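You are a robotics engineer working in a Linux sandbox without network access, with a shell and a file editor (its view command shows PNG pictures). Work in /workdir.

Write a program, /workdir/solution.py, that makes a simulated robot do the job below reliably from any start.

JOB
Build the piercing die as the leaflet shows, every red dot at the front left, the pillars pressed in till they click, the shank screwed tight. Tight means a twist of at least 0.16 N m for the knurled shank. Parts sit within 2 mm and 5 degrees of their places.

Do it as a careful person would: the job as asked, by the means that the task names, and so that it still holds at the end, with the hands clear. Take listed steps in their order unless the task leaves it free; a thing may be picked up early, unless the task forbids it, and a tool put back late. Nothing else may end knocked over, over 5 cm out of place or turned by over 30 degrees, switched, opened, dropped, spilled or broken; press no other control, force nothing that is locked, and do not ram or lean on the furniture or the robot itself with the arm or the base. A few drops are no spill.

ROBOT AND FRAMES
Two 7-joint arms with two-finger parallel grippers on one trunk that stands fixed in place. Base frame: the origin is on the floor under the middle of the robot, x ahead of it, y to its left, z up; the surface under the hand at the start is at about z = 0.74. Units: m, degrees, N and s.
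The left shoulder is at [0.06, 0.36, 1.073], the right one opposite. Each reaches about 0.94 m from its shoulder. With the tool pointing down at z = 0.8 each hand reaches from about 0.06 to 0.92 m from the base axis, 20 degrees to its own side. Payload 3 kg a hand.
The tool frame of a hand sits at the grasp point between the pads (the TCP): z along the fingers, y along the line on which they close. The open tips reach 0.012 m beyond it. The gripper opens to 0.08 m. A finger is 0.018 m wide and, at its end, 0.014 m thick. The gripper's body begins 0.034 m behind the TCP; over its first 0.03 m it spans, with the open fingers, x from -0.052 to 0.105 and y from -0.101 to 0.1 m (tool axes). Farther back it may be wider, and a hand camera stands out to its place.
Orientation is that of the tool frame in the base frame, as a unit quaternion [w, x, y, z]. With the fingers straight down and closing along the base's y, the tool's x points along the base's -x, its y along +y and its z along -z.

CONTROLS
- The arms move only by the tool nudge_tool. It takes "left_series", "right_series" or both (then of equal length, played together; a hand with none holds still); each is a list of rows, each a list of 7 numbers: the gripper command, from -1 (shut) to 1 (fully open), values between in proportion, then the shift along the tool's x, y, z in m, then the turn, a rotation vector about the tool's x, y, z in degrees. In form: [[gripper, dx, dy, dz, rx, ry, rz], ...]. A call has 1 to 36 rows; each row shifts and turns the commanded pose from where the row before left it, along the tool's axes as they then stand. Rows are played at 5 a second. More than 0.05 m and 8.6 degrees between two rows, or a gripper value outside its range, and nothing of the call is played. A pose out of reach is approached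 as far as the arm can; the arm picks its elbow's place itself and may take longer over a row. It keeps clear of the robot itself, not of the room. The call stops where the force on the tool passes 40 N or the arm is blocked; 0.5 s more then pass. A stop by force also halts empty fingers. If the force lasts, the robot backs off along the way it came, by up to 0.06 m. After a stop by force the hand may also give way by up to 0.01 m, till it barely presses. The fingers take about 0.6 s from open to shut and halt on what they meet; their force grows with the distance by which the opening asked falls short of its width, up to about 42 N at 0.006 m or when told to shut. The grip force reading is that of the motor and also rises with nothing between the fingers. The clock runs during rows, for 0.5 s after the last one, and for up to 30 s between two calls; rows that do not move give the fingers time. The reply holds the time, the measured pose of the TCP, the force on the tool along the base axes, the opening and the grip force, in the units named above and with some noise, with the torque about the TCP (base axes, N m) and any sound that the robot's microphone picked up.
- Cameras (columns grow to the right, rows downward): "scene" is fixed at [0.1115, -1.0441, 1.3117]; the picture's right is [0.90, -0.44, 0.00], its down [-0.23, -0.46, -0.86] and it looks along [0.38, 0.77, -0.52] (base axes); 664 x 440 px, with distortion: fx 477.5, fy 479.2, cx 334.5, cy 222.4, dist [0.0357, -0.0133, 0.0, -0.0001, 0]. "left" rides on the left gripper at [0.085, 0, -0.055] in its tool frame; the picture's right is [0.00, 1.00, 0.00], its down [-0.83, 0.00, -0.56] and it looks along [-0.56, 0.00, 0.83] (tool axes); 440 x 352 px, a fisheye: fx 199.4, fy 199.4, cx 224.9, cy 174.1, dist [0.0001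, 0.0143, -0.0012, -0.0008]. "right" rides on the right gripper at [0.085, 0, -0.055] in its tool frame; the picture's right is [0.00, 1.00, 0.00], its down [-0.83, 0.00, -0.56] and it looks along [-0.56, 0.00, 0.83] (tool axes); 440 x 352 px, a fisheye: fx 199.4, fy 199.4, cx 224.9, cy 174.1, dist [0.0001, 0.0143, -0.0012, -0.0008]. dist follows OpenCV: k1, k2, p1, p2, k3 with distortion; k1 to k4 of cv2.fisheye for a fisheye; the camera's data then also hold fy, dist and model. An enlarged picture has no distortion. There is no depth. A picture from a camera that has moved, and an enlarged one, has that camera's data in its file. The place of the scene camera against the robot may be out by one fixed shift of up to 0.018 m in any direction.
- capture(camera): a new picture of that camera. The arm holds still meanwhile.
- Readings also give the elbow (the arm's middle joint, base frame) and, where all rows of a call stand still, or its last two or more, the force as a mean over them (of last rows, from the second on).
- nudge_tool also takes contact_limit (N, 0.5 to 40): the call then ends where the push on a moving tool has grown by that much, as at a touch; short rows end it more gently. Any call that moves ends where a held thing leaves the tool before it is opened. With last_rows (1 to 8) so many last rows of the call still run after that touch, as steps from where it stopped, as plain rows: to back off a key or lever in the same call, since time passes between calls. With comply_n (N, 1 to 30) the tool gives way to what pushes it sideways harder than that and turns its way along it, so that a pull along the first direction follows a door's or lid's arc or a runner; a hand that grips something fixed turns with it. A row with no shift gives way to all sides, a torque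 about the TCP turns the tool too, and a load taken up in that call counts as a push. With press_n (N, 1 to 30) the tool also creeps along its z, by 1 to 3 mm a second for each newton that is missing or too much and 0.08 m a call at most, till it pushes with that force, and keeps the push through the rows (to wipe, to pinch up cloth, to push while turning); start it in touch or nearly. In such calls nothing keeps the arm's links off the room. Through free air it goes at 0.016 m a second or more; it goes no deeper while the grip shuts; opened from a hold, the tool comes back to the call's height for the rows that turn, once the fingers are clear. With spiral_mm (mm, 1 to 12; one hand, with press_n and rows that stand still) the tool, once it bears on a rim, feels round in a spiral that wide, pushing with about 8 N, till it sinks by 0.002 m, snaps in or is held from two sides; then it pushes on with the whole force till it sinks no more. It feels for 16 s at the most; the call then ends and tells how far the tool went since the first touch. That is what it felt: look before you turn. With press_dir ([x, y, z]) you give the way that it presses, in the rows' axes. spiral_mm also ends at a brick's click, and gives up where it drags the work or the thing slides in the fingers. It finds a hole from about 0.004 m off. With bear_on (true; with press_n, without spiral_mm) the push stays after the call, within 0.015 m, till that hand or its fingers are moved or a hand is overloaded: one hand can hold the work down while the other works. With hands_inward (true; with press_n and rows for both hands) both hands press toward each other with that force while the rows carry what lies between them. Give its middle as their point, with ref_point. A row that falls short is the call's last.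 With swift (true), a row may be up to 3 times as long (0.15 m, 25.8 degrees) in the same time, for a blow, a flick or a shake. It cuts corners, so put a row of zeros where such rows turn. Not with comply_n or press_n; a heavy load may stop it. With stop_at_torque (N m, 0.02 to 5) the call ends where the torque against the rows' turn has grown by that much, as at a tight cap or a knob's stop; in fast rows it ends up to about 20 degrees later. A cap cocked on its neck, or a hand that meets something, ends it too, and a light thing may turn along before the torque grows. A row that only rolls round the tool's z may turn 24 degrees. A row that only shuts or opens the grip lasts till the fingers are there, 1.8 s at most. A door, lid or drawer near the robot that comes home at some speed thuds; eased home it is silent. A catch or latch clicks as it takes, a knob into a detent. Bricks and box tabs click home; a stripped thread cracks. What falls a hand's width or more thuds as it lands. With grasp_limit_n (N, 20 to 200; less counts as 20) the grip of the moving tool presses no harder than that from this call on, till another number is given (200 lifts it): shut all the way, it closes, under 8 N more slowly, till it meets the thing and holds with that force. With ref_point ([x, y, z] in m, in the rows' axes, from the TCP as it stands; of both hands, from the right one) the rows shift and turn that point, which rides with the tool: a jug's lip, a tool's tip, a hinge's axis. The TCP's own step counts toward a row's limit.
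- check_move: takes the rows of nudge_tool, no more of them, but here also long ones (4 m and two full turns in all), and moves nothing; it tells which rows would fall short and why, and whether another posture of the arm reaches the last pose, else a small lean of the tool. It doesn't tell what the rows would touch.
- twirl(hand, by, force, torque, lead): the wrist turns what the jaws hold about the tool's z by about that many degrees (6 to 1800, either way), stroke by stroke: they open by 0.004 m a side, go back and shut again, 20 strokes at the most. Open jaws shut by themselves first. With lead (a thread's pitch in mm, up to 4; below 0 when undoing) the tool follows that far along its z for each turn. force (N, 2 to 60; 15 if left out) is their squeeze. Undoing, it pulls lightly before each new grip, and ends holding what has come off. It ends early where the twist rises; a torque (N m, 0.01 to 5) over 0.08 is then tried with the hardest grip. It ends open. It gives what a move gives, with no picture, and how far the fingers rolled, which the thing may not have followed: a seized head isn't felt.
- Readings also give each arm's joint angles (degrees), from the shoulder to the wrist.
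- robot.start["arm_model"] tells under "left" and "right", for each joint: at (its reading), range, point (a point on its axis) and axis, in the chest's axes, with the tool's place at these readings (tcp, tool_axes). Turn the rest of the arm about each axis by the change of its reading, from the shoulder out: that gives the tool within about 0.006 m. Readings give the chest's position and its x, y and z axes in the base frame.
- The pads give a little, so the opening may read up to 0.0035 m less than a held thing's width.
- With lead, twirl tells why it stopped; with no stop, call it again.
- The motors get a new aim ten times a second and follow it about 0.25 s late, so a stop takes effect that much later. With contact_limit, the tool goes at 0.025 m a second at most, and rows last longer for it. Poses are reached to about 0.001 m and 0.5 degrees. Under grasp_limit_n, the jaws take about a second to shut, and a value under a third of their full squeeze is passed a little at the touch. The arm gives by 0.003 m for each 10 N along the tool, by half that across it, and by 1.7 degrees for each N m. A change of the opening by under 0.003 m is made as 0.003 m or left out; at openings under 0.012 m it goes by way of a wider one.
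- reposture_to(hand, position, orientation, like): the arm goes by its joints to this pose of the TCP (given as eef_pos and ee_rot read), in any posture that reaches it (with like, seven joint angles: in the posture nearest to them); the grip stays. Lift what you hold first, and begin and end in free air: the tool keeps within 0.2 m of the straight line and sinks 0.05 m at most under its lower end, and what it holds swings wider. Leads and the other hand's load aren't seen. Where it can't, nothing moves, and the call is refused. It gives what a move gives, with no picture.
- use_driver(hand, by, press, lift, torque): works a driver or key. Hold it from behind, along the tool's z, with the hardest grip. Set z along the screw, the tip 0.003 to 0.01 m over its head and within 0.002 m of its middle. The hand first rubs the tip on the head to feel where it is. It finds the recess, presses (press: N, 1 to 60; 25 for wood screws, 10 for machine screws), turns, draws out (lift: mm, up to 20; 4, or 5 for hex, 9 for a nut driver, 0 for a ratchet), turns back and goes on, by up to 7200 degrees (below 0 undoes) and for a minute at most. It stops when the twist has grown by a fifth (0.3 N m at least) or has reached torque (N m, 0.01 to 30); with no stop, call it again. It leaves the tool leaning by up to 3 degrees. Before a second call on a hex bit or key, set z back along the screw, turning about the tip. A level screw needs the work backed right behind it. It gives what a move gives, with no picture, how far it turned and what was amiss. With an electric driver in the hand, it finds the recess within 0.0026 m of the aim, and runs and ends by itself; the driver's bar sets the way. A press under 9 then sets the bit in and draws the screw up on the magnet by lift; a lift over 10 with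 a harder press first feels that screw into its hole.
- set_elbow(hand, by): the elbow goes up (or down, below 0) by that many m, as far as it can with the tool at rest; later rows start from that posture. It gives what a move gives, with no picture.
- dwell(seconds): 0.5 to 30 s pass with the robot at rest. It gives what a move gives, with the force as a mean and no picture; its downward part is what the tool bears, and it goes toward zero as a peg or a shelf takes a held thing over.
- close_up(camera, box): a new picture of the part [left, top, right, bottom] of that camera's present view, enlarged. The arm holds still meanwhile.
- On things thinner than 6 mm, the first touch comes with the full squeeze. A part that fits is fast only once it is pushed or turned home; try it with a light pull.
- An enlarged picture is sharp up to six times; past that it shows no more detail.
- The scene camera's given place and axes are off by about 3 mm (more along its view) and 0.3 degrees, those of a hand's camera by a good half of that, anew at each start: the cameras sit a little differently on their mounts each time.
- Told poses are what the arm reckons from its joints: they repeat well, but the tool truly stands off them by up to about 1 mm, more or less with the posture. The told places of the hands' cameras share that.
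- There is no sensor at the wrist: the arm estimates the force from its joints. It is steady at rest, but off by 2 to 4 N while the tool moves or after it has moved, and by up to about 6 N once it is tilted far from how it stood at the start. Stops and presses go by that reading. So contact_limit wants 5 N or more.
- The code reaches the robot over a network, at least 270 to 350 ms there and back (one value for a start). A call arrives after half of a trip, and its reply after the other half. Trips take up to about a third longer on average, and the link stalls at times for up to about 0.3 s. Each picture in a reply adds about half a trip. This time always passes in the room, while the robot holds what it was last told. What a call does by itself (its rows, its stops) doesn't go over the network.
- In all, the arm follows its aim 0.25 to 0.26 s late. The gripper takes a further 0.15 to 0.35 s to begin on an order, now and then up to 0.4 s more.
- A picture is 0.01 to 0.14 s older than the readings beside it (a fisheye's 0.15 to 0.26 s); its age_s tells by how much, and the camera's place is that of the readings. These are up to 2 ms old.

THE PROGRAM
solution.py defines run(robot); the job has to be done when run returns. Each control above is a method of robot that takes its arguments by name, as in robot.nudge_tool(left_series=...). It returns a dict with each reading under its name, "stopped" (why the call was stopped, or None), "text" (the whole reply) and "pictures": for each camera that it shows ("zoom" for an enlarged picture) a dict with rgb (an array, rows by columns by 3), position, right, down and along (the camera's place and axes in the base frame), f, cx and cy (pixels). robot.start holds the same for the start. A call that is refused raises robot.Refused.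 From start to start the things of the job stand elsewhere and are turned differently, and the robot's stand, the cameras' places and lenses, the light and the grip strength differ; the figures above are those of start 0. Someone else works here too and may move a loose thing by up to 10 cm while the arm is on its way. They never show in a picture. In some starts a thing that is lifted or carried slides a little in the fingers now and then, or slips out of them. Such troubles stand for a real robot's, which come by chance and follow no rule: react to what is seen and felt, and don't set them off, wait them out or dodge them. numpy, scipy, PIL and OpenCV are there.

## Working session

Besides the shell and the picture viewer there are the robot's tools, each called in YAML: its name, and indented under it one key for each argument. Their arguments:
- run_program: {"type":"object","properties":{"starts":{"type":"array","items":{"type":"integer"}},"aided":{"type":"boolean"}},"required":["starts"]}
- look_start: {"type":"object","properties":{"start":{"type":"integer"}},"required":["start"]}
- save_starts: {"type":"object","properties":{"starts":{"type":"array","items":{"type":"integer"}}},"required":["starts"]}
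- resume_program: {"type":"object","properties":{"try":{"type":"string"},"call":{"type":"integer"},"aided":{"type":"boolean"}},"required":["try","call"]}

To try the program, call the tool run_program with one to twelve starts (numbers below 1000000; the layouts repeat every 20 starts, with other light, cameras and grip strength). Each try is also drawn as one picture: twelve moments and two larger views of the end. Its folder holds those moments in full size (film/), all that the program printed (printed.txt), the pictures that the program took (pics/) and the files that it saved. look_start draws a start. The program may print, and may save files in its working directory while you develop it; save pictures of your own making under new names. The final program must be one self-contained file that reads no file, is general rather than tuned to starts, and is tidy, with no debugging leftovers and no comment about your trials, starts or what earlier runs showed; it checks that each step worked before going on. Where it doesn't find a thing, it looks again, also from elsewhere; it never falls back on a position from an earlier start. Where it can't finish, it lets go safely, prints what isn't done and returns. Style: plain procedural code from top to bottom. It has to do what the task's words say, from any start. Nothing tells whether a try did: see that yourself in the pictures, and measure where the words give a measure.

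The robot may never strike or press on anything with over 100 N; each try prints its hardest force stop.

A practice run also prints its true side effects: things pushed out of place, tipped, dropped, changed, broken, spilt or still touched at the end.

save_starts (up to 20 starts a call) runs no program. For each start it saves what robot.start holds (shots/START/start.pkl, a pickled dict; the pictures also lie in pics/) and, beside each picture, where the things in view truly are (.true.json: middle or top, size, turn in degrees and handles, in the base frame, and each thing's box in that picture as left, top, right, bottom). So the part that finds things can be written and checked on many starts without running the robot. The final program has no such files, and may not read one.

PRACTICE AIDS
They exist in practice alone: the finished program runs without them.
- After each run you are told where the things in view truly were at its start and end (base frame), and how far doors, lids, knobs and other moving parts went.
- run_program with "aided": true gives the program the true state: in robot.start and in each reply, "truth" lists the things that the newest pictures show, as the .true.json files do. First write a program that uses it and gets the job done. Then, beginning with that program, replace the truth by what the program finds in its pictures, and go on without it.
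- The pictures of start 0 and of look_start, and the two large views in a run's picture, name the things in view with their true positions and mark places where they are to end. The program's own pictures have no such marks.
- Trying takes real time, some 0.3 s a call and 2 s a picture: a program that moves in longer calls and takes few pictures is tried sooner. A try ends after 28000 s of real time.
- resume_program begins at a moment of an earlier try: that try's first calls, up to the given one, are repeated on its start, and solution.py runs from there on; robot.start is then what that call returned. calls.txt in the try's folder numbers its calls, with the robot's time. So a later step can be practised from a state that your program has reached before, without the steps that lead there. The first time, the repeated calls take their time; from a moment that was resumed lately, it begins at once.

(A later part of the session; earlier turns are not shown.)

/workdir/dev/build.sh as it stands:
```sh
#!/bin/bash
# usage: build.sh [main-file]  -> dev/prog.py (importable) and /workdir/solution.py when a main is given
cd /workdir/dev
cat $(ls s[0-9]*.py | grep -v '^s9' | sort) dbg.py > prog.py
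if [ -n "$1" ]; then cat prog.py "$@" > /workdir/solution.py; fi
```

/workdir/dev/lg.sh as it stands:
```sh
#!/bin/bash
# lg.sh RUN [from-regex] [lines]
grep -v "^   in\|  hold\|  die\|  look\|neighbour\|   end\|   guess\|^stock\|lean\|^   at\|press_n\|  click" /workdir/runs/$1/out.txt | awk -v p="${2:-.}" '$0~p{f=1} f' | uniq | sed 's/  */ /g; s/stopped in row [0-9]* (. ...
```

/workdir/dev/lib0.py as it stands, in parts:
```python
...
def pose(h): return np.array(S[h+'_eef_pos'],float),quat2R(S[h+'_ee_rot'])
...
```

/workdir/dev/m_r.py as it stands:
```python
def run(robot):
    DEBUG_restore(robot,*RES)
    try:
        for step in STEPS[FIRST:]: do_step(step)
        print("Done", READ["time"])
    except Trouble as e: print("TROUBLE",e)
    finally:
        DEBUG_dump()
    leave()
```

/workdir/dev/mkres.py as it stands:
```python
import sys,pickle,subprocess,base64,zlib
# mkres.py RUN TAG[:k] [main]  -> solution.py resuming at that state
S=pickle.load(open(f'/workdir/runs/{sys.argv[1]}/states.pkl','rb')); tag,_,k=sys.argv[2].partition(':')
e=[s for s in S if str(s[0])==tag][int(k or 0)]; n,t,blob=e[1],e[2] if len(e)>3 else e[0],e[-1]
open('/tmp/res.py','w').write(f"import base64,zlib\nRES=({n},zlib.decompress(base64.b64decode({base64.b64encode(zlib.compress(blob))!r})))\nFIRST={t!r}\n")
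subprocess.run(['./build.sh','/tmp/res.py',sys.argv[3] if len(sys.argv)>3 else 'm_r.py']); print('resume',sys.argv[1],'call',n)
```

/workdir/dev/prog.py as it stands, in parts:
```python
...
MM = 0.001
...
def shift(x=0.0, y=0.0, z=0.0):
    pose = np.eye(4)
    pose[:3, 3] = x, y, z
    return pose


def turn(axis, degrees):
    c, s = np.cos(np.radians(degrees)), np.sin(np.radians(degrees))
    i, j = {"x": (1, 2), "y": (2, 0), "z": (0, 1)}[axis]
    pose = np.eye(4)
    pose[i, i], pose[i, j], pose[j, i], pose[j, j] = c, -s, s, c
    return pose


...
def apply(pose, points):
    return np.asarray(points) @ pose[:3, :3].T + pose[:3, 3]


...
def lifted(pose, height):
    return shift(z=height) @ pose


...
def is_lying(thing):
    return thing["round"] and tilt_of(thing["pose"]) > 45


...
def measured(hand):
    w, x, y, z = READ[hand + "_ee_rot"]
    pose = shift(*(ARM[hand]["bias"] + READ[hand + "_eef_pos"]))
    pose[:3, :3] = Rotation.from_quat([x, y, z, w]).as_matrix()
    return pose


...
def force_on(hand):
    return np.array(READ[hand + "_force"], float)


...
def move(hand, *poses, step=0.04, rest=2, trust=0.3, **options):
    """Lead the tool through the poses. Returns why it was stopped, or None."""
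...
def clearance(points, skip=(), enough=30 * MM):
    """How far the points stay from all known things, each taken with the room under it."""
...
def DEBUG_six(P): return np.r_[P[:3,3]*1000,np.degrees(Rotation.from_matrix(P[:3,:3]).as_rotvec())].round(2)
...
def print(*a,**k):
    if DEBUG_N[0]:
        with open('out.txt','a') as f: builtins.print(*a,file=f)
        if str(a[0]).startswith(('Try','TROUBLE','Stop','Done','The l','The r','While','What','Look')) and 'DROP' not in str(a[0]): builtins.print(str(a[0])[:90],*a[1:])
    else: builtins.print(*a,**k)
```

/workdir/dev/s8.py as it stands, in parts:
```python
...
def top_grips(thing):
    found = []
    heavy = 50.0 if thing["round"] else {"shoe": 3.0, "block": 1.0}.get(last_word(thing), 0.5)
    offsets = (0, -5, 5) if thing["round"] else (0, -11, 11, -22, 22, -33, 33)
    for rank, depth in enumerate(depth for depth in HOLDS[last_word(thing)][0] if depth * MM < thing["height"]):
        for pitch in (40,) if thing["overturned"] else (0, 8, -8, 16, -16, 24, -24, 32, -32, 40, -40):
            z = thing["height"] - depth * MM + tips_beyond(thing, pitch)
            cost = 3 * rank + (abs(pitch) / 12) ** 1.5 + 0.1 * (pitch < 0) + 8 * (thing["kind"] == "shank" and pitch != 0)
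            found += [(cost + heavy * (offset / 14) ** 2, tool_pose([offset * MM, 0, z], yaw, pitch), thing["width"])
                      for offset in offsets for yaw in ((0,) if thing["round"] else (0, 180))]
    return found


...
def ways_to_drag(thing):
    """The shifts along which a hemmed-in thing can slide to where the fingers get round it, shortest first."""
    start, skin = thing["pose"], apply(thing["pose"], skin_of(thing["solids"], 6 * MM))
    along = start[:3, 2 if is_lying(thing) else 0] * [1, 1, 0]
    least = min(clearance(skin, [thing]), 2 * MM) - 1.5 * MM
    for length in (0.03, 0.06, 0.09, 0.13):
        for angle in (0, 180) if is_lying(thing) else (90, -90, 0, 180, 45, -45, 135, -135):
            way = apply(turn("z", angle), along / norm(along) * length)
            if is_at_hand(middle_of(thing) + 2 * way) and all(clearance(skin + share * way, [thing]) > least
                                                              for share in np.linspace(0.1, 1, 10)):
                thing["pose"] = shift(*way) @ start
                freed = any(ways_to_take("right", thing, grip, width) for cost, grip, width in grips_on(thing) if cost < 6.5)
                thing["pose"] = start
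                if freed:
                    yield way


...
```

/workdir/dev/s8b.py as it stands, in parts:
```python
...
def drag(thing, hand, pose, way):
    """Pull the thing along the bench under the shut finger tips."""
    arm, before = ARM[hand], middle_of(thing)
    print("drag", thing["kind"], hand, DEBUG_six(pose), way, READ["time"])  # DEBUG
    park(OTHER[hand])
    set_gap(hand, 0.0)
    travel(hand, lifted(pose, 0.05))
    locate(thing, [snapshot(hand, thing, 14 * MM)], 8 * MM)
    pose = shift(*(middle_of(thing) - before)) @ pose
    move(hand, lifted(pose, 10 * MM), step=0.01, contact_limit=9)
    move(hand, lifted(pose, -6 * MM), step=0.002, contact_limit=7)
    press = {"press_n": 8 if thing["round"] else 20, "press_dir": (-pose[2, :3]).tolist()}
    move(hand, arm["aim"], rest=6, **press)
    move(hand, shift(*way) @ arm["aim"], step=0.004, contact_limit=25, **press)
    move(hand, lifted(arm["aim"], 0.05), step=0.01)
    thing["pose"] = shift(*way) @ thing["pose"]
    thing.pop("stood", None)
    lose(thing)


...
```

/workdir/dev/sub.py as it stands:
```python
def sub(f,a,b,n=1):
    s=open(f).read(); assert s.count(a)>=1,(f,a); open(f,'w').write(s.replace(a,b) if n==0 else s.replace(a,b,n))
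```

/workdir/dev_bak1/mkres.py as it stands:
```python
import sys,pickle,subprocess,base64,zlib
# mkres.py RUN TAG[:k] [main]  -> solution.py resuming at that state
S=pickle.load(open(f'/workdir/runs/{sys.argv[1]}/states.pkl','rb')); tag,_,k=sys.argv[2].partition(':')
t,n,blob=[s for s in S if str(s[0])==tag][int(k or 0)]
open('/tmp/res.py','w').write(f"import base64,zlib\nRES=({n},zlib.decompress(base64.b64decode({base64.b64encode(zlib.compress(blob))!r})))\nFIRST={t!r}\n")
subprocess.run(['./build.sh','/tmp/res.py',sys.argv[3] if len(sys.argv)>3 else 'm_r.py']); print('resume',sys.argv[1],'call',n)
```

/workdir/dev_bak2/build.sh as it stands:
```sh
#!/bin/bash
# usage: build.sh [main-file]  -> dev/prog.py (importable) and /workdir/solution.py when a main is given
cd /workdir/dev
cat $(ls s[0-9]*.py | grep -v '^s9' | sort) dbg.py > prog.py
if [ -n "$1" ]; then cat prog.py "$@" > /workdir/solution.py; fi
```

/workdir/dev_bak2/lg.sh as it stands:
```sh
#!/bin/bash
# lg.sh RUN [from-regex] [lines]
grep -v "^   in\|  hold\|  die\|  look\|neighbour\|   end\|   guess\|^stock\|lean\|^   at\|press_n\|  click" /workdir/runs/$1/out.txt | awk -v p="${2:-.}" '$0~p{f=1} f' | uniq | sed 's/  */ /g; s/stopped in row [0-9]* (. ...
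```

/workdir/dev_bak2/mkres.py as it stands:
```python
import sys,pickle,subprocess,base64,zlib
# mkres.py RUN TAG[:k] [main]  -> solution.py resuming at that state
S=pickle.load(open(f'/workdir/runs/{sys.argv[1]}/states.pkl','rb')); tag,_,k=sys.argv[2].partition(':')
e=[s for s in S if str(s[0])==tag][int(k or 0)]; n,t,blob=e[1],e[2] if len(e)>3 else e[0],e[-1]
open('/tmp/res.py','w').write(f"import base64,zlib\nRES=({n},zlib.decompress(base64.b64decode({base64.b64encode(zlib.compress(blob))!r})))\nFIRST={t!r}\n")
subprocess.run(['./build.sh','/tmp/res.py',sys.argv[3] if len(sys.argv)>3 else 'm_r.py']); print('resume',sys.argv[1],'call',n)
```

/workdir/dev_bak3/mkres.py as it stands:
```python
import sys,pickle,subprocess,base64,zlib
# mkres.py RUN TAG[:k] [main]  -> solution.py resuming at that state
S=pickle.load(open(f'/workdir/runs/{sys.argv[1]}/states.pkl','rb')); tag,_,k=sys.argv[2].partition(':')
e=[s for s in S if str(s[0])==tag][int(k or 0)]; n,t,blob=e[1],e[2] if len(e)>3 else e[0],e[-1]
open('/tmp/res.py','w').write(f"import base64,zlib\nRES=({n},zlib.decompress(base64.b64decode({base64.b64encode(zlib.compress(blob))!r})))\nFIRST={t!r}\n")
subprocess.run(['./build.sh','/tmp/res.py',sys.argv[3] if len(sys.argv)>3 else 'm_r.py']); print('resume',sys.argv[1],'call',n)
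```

View /tmp/a.png

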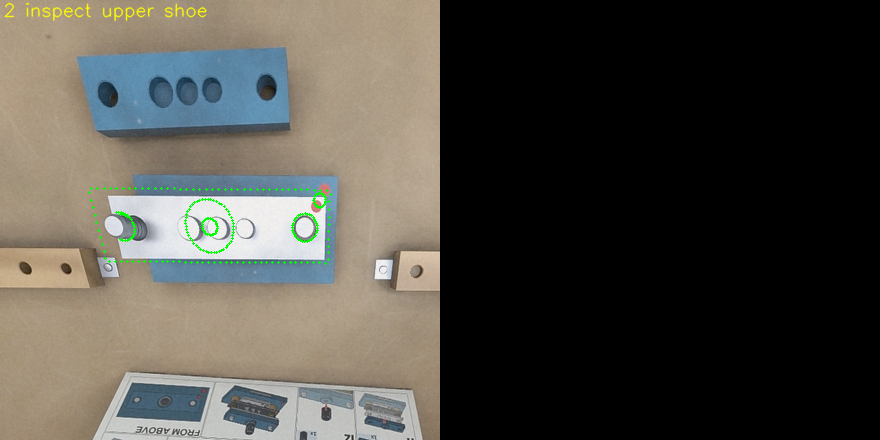

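```bash
cd /workdir/dev; python3 - <<'E'
from sub import sub
sub('s8.py','''            cost = 3 * rank + (abs(pitch) / 12) ** 1.5 + 0.1 * (pitch < 0) + 8 * (thing["kind"] == "shank" and pitch != 0)
''','''            lean = 0 if thing["overturned"] else (abs(pitch) / 12) ** 1.5 + 0.1 * (pitch < 0)
            cost = 3 * rank + lean + 8 * (thing["kind"] == "shank" and pitch != 0)
''')
E
python3 mkres.py 028_start401 search:7
```

```text
resume 028_start401 call 914
```

resume_program:
  try: "028_start401"
  call: 914

```text
start 401: the program ran to its end; ended at 2735 s after 238 calls; force stops 4, the hardest at 40 N; side effects: none; picture: runs/033_start401/film.png
truly, at the start (base frame, m): dowel middle [0.615, 0.063, 0.775], turned -90.0 degrees; stop collar middle [0.7, -0.015, 0.755], turned -149.0 degrees; pillar spring middle [0.702, -0.68, 0.756], turned 122.0 degrees; dowel middle [0.615, 0.017, 0.775], turned -90.0 degrees; stop collar middle [0.612, 0.343, 0.755], turned 58.0 degrees; pillar spring middle [0.791, -0.474, 0.756], turned 80.0 degrees; small die button middle [0.473, -0.171, 0.753], turned 93.0 degrees; small punch middle [0.681, -0.062, 0.768], turned -172.0 degrees; medium die button middle [0.369, -0.497, 0.753], turned 87.0 degrees; medium punch middle [0.676, -0.155, 0.768], turned -177.0 degrees; large die button middle [0.45, -0.215, 0.753], turned -49.0 degrees; large punch middle [0.367, -0.446, 0.768], turned 114.0 degrees; die block middle [0.546, 0.038, 0.748], turned 93.0 degrees; stripper plate middle [0.415, -0.034, 0.744], turned -98.0 degrees; punch plate middle [0.425, -0.463, 0.745], turned -92.0 degrees; upper die shoe middle [0.51, -0.426, 0.756], turned -98.0 degrees
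truly, at the end (base frame, m): stop collar middle [0.575, -0.114, 0.779], turned -175.0 degrees; pillar spring middle [0.574, -0.114, 0.818], turned -51.0 degrees; stop collar middle [0.575, -0.266, 0.779], turned 13.0 degrees; pillar spring middle [0.574, -0.266, 0.818], turned 64.0 degrees; small punch middle [0.575, -0.166, 0.825], turned -157.0 degrees; medium punch middle [0.575, -0.19, 0.825], turned 102.0 degrees; large punch middle [0.575, -0.215, 0.825], turned -141.0 degrees; die block middle [0.575, -0.19, 0.772], turned -90.0 degrees; stripper plate middle [0.575, -0.19, 0.798], turned -90.0 degrees; punch plate middle [0.575, -0.19, 0.839], turned -90.0 degrees; upper die shoe middle [0.575, -0.19, 0.86], turned -90.0 degrees; guide pillar middle [0.575, -0.114, 0.811], turned -104.0 degrees; guide pillar middle [0.575, -0.266, 0.811], turned -21.0 degrees; knurled shank middle [0.575, -0.19, 0.892], turned -59.0 degrees
Done 2726.2
```

```bash
cd /workdir/dev; ./lg.sh 033_start401 . 70 190 | grep -v "inspect\|reposture\|size\|ripple"
```

```text
 search upper shoe 0.61 [ 455.19 -228.43 740. 0. 0. -87.72] over
drag upper shoe right [ 455.19 -228.43 784. 0. 180. 0. ] [0.03 0.0012 0. ] 2054.9
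 2074.1 right {'contact_limit': 7} err [ 0.4 -0.3 5.6] [0.2 0.1 0.1] F [-0.5, 1.6, 0.6] w 0.0 q [-18 21 29 149 -39 16 47]  F changed by as much as was a {}
 search upper shoe 0.61 [ 472.09 -226.59 740. 0. 0. -87.5 ] over
drag upper shoe right [ 472.09 -226.59 784. 0. 180. 0. ] [-0.03 -0.0013 0. ] 2116.7
 2135.4 right {'contact_limit': 7} err [ 0.5 -0.2 5.4] [-0.2 0.1 -0.1] F [-2.6, 4.1, -0.1] w 0.0 q [-20 22 30 146 -38 18 46]  F changed by as much as was a {}
 search upper shoe 0.62 [ 470.07 -226.31 740. 0. 0. -87.75] over
drag upper shoe right [ 470.07 -226.31 784. 0. 180. 0. ] [-0.03 -0.0012 0. ] 2176.2
 2195.2 right {'contact_limit': 7} err [0.3 0.7 5.6] [ 0. -0.2 0.1] F [-0.4, 1.4, 0.5] w 0.0 q [-20 22 30 147 -40 18 47]  F changed by as much as was a {}
 search upper shoe 0.61 [ 465.06 -225.74 740. 0. 0. -87.74] over
drag upper shoe right [ 465.06 -225.74 784. 0. 180. 0. ] [-0.03 -0.0012 0. ] 2237.3
 2256.2 right {'contact_limit': 7} err [ 0.3 -0.6 5.7] [-0.2 0.1 0. ] F [-2.5, 1.3, 0.5] w 0.0 q [-20 22 31 147 -40 18 47]  F changed by as much as was a {}
 search upper shoe 0.61 [ 464.06 -225.43 740. 0. 0. -87.83] over
drag upper shoe right [ 464.06 -225.43 784. 0. 180. 0. ] [-0.03 -0.0011 0. ] 2297.8
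 2316.1 right {'contact_limit': 7} err [-0.3 0.2 5.5] [0.2 0.1 0.1] F [-2.2, 2.7, 0.6] w 0.0 q [-21 22 31 147 -40 18 48]  F changed by as much as was a {}
 search upper shoe 0.61 [ 463.18 -225.4 740. 0. 0. -87.64] over
drag upper shoe right [ 463.18 -225.4 784. -46.59 173.87 0. ] [-0.03 -0.0012 0. ] 2357.7
 2376.8 right {'contact_limit': 7} err [ 0.4 -0.1 5.8] [-0.1 -0.1 -0. ] F [-1.2, 0.7, 0.7] w 0.0 q [-19 21 30 148 -38 16 16]  F changed by as much as was a {}
 search upper shoe 0.61 [ 435.16 -225.32 740. 0. 0. -87.53] over
take upper shoe right cost 3.2 grip [ 0. 0. 33.] pitch 40 yaw 92 gap 72 t=2419 pic 44
hand over right [435.16 -70. 860. -94.15 94.15 49.01] [22. 0. 9.05 -0. 32. 0. ] 2444.4
set down upper shoe [485.16 108.95 740. -0. -0. -90. ] 2477.3
take upper shoe right cost 0.2 grip [ 0. 0. 20.] pitch -0 yaw 90 gap 72 t=2497 pic 50
 dot [ True True] [ 0.38 -0.21]
put ('upper shoe', 0, 0, 104, 136) right 90 0.0 2524.1 53
 after upper shoe 0.61 [-0.21 -0.14 0.37]
take shank right cost 0.1 grip [ 0. 0. 36.] pitch -0 yaw -15 gap 48 t=2563 pic 59
put ('shank', 0, 0, 125.5, 137) right 15 0.0 2583.7 62
 twirl : 0.0 | stops so far: 4, the hardest at 40 N | fingers rolled: 990.0 | strokes: 7 [ 575.2 -191.86 903.34] [-0.5 1.4 1.2]
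 twirl : 0.2 | stops so far: 4, the hardest at 40 N | fingers rolled: 425.0 | strokes: 5 | stopped: the twist at the wrist rose to the torque asked for [ 575.4 -191.46 901.34] [-1.5 2.5 -2.5
 after shank 0.68 [ 0.08 -0.25 -0.01]
Done 2726.2
```

```bash
cd /workdir/dev; awk '$1>2070 && $1<2205' ../runs/033_start401/moves.txt | grep -i "press\|contact" | sed 's/  */ /g; s/ q \[[^]]*\]//' | cut -c1-260; awk '$1>2370 && $1<2390' ../runs/033_start401/moves.txt | grep -i "press\|contact" | sed 's/  */ /g; s/ q \[[^]]*\]//' | cut -c1-260; grep -i "40 N\|passed" ../runs/033_start401/moves.txt | cut -c1-250
```

```text
2071.6 right {'contact_limit': 9} err [ 0.5 0.2 -0.3] [ 0.2 0.1 -0. ] F [-0.4, 2.1, 0.3] T [-0.11, -0.2, 0.09] w 0.0 {}
2074.1 right {'contact_limit': 7} err [ 0.4 -0.3 5.6] [0.2 0.1 0.1] F [-0.5, 1.6, 0.6] T [-0.08, 0.1, -0.03] w 0.0 stopped in row 8 (right hand): F changed by as much as was a {}
2076.4 right {'press_n': 20, 'press_dir': [1.2246467991473532e-16, -0.0, 1.0]} err [-0.4 0.2 -0.2] [-0. -0.1 -0.1] F [-10.4, -2.6, 30.1] T [-0.17, 0.25, 0.07] w 0.0 {}
2078.4 right {'contact_limit': 25, 'press_n': 20, 'press_dir': [1.2246467991473532e-16, -0.0, 1.0]} err [-16.4 0.4 0.4] [-0.3 0.1 -0.1] F [-2.5, 2.7, 2.4] T [-0.36, 0.23, -0.23] w 0.0 stopped in row 6 (right hand): F changed by as much as was a {}
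2132.7 right {'contact_limit': 9} err [ 0.1 -0.9 0.1] [-0.3 0.1 -0.1] F [-0.4, 3.8, -0.4] T [-0.48, 0.14, 0.02] w 0.0 {}
2135.4 right {'contact_limit': 7} err [ 0.5 -0.2 5.4] [-0.2 0.1 -0.1] F [-2.6, 4.1, -0.1] T [-0.24, -0.02, 0.03] w 0.0 stopped in row 9 (right hand): F changed by as much as was a {}
2137.2 right {'press_n': 20, 'press_dir': [1.2246467991473532e-16, -0.0, 1.0]} err [-0.5 -0.8 0.1] [ 0.2 -0.5 0.5] F [-2.7, 2.5, 2.1] T [-0.38, -0.01, -0.02] w 0.0076 stopped in row 5 (right hand): F passed its limit at 40 N (t {}
2138.6 right {'contact_limit': 25, 'press_n': 20, 'press_dir': [1.2246467991473532e-16, -0.0, 1.0]} err [28.8 1.6 0.2] [ 0.1 -0.5 -0. ] F [-0.3, 2.9, -0.9] T [-0.44, -0.02, -0.17] w 0.0 stopped in row 3 (right hand): F changed by as much as was a {}
2192.6 right {'contact_limit': 9} err [-0.5 -0.1 0.1] [ 0. -0.3 0.1] F [0.5, 1.9, 0.2] T [-0.04, 0.08, 0.12] w 0.0 {}
2195.2 right {'contact_limit': 7} err [0.3 0.7 5.6] [ 0. -0.2 0.1] F [-0.4, 1.4, 0.5] T [-0.14, -0.03, -0.11] w 0.0 stopped in row 9 (right hand): F changed by as much as was a {}
2198.0 right {'press_n': 20, 'press_dir': [1.2246467991473532e-16, -0.0, 1.0]} err [-1.2 -0.3 0.1] [ 0. -0. 0.] F [0.0, 1.7, 0.6] T [-0.12, 0.21, -0.13] w 0.0 stopped in row 7 (right hand): F passed its limit at 40 N (t {}
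2199.7 right {'contact_limit': 25, 'press_n': 20, 'press_dir': [1.2246467991473532e-16, -0.0, 1.0]} err [27.1 0.2 0.2] [-0.1 -0.6 0.2] F [-0.7, 1.9, 0.6] T [-0.13, 0.0, -0.04] w 0.0 stopped in row 4 (right hand): F changed by as much as was a {}
2374.3 right {'contact_limit': 9} err [ 0.2 0.3 -0.1] [-0.1 -0.3 -0. ] F [-0.2, 1.4, -1.2] T [-0.21, 0.18, 0.17] w 0.0 {}
2376.8 right {'contact_limit': 7} err [ 0.4 -0.1 5.8] [-0.1 -0.1 -0. ] F [-1.2, 0.7, 0.7] T [-0.1, -0.01, 0.1] w 0.0 stopped in row 7 (right hand): F changed by as much as was a {}
2379.1 right {'press_n': 20, 'press_dir': [1.2246467991473532e-16, -0.0, 1.0]} err [ 0.1 0. -0.3] [ 0. -0.1 -0. ] F [-5.8, -1.6, 20.0] T [-0.18, 0.01, 0.08] w 0.0 {}
2382.0 right {'contact_limit': 25, 'press_n': 20, 'press_dir': [1.2246467991473532e-16, -0.0, 1.0]} err [ 2.4 1.7 -0.1] [-0.1 -0.4 -0.1] F [4.3, 4.1, 19.5] T [-0.07, 0.41, -0.08] w 0.0 {}
2137.2 right {'press_n': 20, 'press_dir': [1.2246467991473532e-16, -0.0, 1.0]} err [-0.5 -0.8  0.1] [ 0.2 -0.5  0.5] F [-2.7, 2.5, 2.1] T [-0.38, -0.01, -0.02] w 0.0076 q [-19  22  30 146 -39  17  47] stopped in row 5 (right hand): F passed its limit
2198.0 right {'press_n': 20, 'press_dir': [1.2246467991473532e-16, -0.0, 1.0]} err [-1.2 -0.3  0.1] [ 0. -0.  0.] F [0.0, 1.7, 0.6] T [-0.12, 0.21, -0.13] w 0.0 q [-20  22  30 147 -40  18  47] stopped in row 7 (right hand): F passed its limit at 40 N
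2259.9 right {'contact_limit': 25, 'press_n': 20, 'press_dir': [1.2246467991473532e-16, -0.0, 1.0]} err [28.4  1.5  0.1] [ 0.  -0.2 -0. ] F [-4.5, 0.8, 10.6] T [-0.19, -0.12, -0.01] w 0.0 q [-20  22  31 148 -40  17  48] stopped in row 3 (right hand):
2320.2 right {'contact_limit': 25, 'press_n': 20, 'press_dir': [1.2246467991473532e-16, -0.0, 1.0]} err [28.6  0.9  0.7] [-0. -0.  0.] F [-1.2, 2.9, 0.1] T [-0.26, -0.06, 0.0] w 0.0 q [-20  22  31 148 -40  17  48] stopped in row 3 (right hand): F pas
```

```bash
cd /workdir/dev; python3 - <<'E'
from sub import sub
sub('s8b.py','''    press = {"press_n": 8 if thing["round"] else 20, "press_dir": (-pose[2, :3]).tolist()}
    move(hand, arm["aim"], rest=6, **press)
    move(hand, shift(*way) @ arm["aim"], step=0.004, contact_limit=25, **press)
''','''    pressing = lifted(arm["aim"], -(3 if thing["round"] else 5.5) * MM)
    move(hand, pressing, shift(*way) @ pressing, step=0.003, contact_limit=32)
    print("  dragged", force_on(hand), DEBUG_six(measured(hand) - pressing + np.eye(4))[:3])  # DEBUG
''')
sub('s8.py','''        for angle in (0, 180) if is_lying(thing) else (90, -90, 0, 180, 45, -45, 135, -135):
            way = apply(turn("z", angle), along / norm(along) * length)
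''','''        ways = [apply(turn("z", angle), along / norm(along) * length) for angle in range(0, 360, 180 if is_lying(thing) else 45)]
        for way in sorted(ways, key=lambda way: -clearance(skin + way, [thing], 0.1)):
''')
sub('s8b.py','DEBUG_six(measured(hand) - pressing + np.eye(4))[:3]','((measured(hand) - pressing)[:3, 3] * 1000).round(1)')
E
python3 mkres.py 028_start401 search:7
```

```text
resume 028_start401 call 914
```

resume_program:
  try: "028_start401"
  call: 914

```text
start 401: the program ran to its end; ended at 2501 s after 157 calls; force stops 0; side effects: none; picture: runs/034_start401/film.png
truly, at the start (base frame, m): dowel middle [0.615, 0.063, 0.775], turned -90.0 degrees; stop collar middle [0.7, -0.015, 0.755], turned -149.0 degrees; pillar spring middle [0.702, -0.68, 0.756], turned 122.0 degrees; dowel middle [0.615, 0.017, 0.775], turned -90.0 degrees; stop collar middle [0.612, 0.343, 0.755], turned 58.0 degrees; pillar spring middle [0.791, -0.474, 0.756], turned 80.0 degrees; small die button middle [0.473, -0.171, 0.753], turned 93.0 degrees; small punch middle [0.681, -0.062, 0.768], turned -172.0 degrees; medium die button middle [0.369, -0.497, 0.753], turned 87.0 degrees; medium punch middle [0.676, -0.155, 0.768], turned -177.0 degrees; large die button middle [0.45, -0.215, 0.753], turned -49.0 degrees; large punch middle [0.367, -0.446, 0.768], turned 114.0 degrees; die block middle [0.546, 0.038, 0.748], turned 93.0 degrees; stripper plate middle [0.415, -0.034, 0.744], turned -98.0 degrees; punch plate middle [0.425, -0.463, 0.745], turned -92.0 degrees; upper die shoe middle [0.51, -0.426, 0.756], turned -98.0 degrees
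truly, at the end (base frame, m): stop collar middle [0.575, -0.114, 0.779], turned -175.0 degrees; pillar spring middle [0.574, -0.114, 0.818], turned -51.0 degrees; stop collar middle [0.575, -0.266, 0.779], turned 13.0 degrees; pillar spring middle [0.574, -0.266, 0.818], turned 64.0 degrees; small punch middle [0.575, -0.166, 0.825], turned -157.0 degrees; medium punch middle [0.575, -0.19, 0.825], turned 102.0 degrees; large punch middle [0.575, -0.215, 0.825], turned -141.0 degrees; die block middle [0.575, -0.19, 0.772], turned -90.0 degrees; stripper plate middle [0.575, -0.19, 0.798], turned -90.0 degrees; punch plate middle [0.575, -0.19, 0.839], turned -90.0 degrees; upper die shoe middle [0.575, -0.19, 0.86], turned -90.0 degrees; guide pillar middle [0.575, -0.114, 0.811], turned -104.0 degrees; guide pillar middle [0.575, -0.266, 0.811], turned -21.0 degrees; knurled shank middle [0.575, -0.19, 0.892], turned -53.0 degrees
Trying again, as the upper shoe slipped out of the right hand.
Done 2491.7
```

```bash
cd /workdir/dev; ./lg.sh 034_start401 . 70 190 | grep -v "inspect\|reposture\|size\|ripple"; grep -B3 -A3 "slipped" ../runs/034_start401/out.txt | cut -c1-250
```

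```text
 search upper shoe 0.61 [ 455.24 -228.49 740. 0. 0. -87.73] over
drag upper shoe right [ 455.24 -228.49 784. -46.59 173.87 0. ] [-0.03 -0.0012 0. ] 2054.8
 2074.7 right {'contact_limit': 7} err [-0.3 0.5 5.6] [-0.2 -0.3 -0.2] F [0.4, 2.6, 0.3] w 0.0 q [-16 20 27 150 -36 15 15]  F changed by as much as was a {}
 dragged [ 7.1 3.1 16.9] [-26.3 -1.3 5.4]
 search upper shoe 0.61 [ 424.95 -230.41 740. 0. 0. -87.76] over
take upper shoe right cost 3.1 grip [ 0. 0. 33.] pitch 40 yaw 92 gap 72 t=2115 pic 14
hand over right [435.16 -70. 860. -94.15 94.15 49.01] [22. 0. 9.05 -0. 32. 0. ] 2139.8
 2142.9 right {} err [ -4.7 -142.8 -47.2] [ 3. 83.1 -3.9] F [-1.5, 4.0, 1.5] w 0.0 q [-27 24 54 144 -63 54 -13]  the held thing left the tool; {}
Trying again, as the upper shoe slipped out of the right hand.
 search upper shoe 0.6 [ 430.49 -231.42 740. 0. 0. -86.2 ] over
take upper shoe right cost 3.1 grip [ 0. 0. 33.] pitch 40 yaw 94 gap 72 t=2182 pic 22
hand over right [ 435.16 -70. 860. -100.84 100.84 41.77] [-22. 0. 9.05 -0. 32. 0. ] 2207.8
set down upper shoe [485.16 108.95 740. 0. 0. -90. ] 2241.3
take upper shoe right cost 0.2 grip [ 0. 0. 20.] pitch -0 yaw 90 gap 72 t=2262 pic 28
 dot [ True True] [ 0.38 -0.19]
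put ('upper shoe', 0, 0, 104, 136) right 90 0.0 2288.7 31
 after upper shoe 0.6 [0.46 0.06 0.58]
take shank right cost 0.1 grip [ 0. 0. 36.] pitch -0 yaw -15 gap 48 t=2327 pic 37
put ('shank', 0, 0, 125.5, 137) right 15 0.0 2348.3 40
 twirl : 0.2 | fingers rolled: 990.0 | strokes: 7 [ 575.23 -191.04 904.63] [-0.8 1.1 -2. ]
 twirl : 0.1 | fingers rolled: 436.0 | strokes: 5 | stopped: the twist at the wrist rose to the torque asked for [ 575.63 -191.74 904.03] [ 0.3 1.8 -0.2]
 after shank 0.66 [ 0.3 -0.2 -0.04]
Done 2491.7
  hold 0.52 [ 0.42 -0.   -0.05 -0.02 -0.09  0.03] 0.054
hand over right [435.16 -70.   860.   -94.15  94.15  49.01] [22.    0.    9.05 -0.   32.    0.  ] 2139.8
      2142.9 right {} err [  -4.7 -142.8  -47.2] [ 3.  83.1 -3.9] F [-1.5, 4.0, 1.5] T [-0.32, -0.01, 0.1] w 0.0 q [-27  24  54 144 -63  54 -13] stopped in row 4 (right hand): the held thing left the tool; {}
Trying again, as the upper shoe slipped out of the right hand.
   at 2142.9 pic 17 [array([ 432.14, -206.5 ,  780.88,   11.76,    6.82,  -86.52])]
   guess 0.6 0.5 [ 430.5 -231.4  757.6] [-0.  0.  1.]
   guess 0.34 0.5 [ 426.2 -233.2  769.2] [0.03 0.14 0.99]
```

```bash
cd /workdir/dev; cp -r /workdir/dev /workdir/dev_bak4; python3 mkres.py 028_start403 search:5
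```

```text
resume 028_start403 call 614
```

resume_program:
  try: "028_start403"
  call: 614

```text
start 403: the program ran to its end; ended at 2832 s after 647 calls; force stops 0; side effects: none; picture: runs/035_start403/film.png
truly, at the start (base frame, m): dowel middle [0.665, -0.037, 0.775], turned -90.0 degrees; stop collar middle [0.546, 0.102, 0.755], turned 42.0 degrees; pillar spring middle [0.468, -0.465, 0.756], turned -61.0 degrees; dowel middle [0.665, -0.083, 0.775], turned -90.0 degrees; stop collar middle [0.712, 0.141, 0.755], turned -79.0 degrees; pillar spring middle [0.504, -0.399, 0.756], turned 58.0 degrees; small die button middle [0.411, -0.03, 0.753], turned -68.0 degrees; small punch middle [0.456, -0.374, 0.768], turned -13.0 degrees; medium die button middle [0.444, -0.233, 0.753], turned 52.0 degrees; medium punch middle [0.545, -0.645, 0.768], turned 128.0 degrees; large die button middle [0.469, -0.076, 0.753], turned 165.0 degrees; large punch middle [0.75, -0.391, 0.768], turned 26.0 degrees; die block middle [0.542, -0.023, 0.748], turned -111.0 degrees; stripper plate middle [0.547, 0.212, 0.744], turned -176.0 degrees; punch plate middle [0.681, -0.816, 0.745], turned 156.0 degrees; upper die shoe middle [0.798, -0.631, 0.756], turned 71.0 degrees
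truly, at the end (base frame, m): stop collar middle [0.625, -0.214, 0.779], turned 12.0 degrees; pillar spring middle [0.625, -0.366, 0.818], turned -31.0 degrees; stop collar middle [0.625, -0.366, 0.779], turned -108.0 degrees; pillar spring middle [0.624, -0.214, 0.818], turned 72.0 degrees; small die button middle [0.625, -0.266, 0.777], turned -15.0 degrees; medium die button middle [0.625, -0.29, 0.777], turned 128.0 degrees; large die button middle [0.624, -0.315, 0.777], turned 31.0 degrees; large punch middle [0.625, -0.315, 0.825], turned 31.0 degrees; die block middle [0.624, -0.29, 0.772], turned -90.0 degrees; stripper plate middle [0.625, -0.29, 0.798], turned -90.0 degrees; punch plate middle [0.625, -0.29, 0.839], turned -90.0 degrees; upper die shoe middle [0.625, -0.29, 0.86], turned -90.0 degrees; guide pillar middle [0.625, -0.214, 0.811], turned -120.0 degrees; guide pillar middle [0.625, -0.366, 0.811], turned 104.0 degrees; knurled shank middle [0.625, -0.29, 0.892], turned -57.0 degrees
Trying again, as the large punch is not where it was.
Done 2823.9
```

```bash
cd /workdir/dev; ./lg.sh 035_start403 "^drag" 16 190 | grep -v "inspect\|reposture\|size\|ripple"; ./build.sh m_d.py
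```

```text
drag large punch right [ 847.25 -459.25 772.67 0. 156. 0. ] [-0.0007 -0.03 0. ] 2393.2
 dragged [-0.7 0.2 1.7] [ -1.3 -30.2 -2. ]
 search large punch 0.7 [ 826.35 -440.97 745.01 79.25 54.02 -88.37] 
take large punch right cost 5.3 grip [-9.8 0. 28. ] pitch -50 yaw -111 gap 32 t=2436 pic 199
set down large punch [506.56 -23.06 745.01 -4.09 83.7 4.56] 2458.5
 2475.3 right {'contact_limit': 7} err [ 0.5 -0.1 2.6] [-0.2 -0.2 0.2] F [-0.1, 1.5, 1.2] w 0.0128 q [12 53 23 89 -4 71 29]  F changed by as much as was {}
take large punch right cost 0.1 grip [-6.8 0. 28. ] pitch -90 yaw 6 gap 32 t=2479 pic 204
hand over right [484.26 -70. 820. -94.15 94.15 49.01] [ -0. 0. 55. -180. 0. 0.] 2492.4
set down large punch [514.26 -80.34 740. 0. 0. 135. ] 2525.8
 2535.4 left {'contact_limit': 7} err [0.6 0.4 2.4] [-0. -0.3 0. ] F [1.4, 2.2, 1.7] w 0.0189 q [ 69 42 -26 106 28 39 -19]  F changed by as much as was a {}
take large punch right cost 0.9 grip [ 0. 0. 50.] pitch -0 yaw 30 gap 38 t=2539 pic 210
put ('large punch', 25, 0, 58, 104) right -90 0.01 2566.6 213
```

```bash
cd /workdir/dev; ./build.sh m_d.py; tail -22 /workdir/solution.py | head -8
```

```text
        note(ROBOT.nudge_tool(**{hand + "_series": rows})); arm["aim"] = measured(hand)
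        thing = arm["held"]; thing["pose"] = measured(hand) @ arm["grip"]; arm["held"] = None; arm["gap"] = READ[hand + "_width"]
        lose(thing); print("DROPPED", thing["kind"], DEBUG_six(thing["pose"]))
        raise Trouble(f"DROP {thing['kind']}")
    return _move(hand, *poses, **k)
def run(robot):
    global RND
    RND = random.Random(int(robot.start["left_eef_pos"][0] * 1e4) + int(robot.start["pictures"]["left"]["rgb"].sum()))
```

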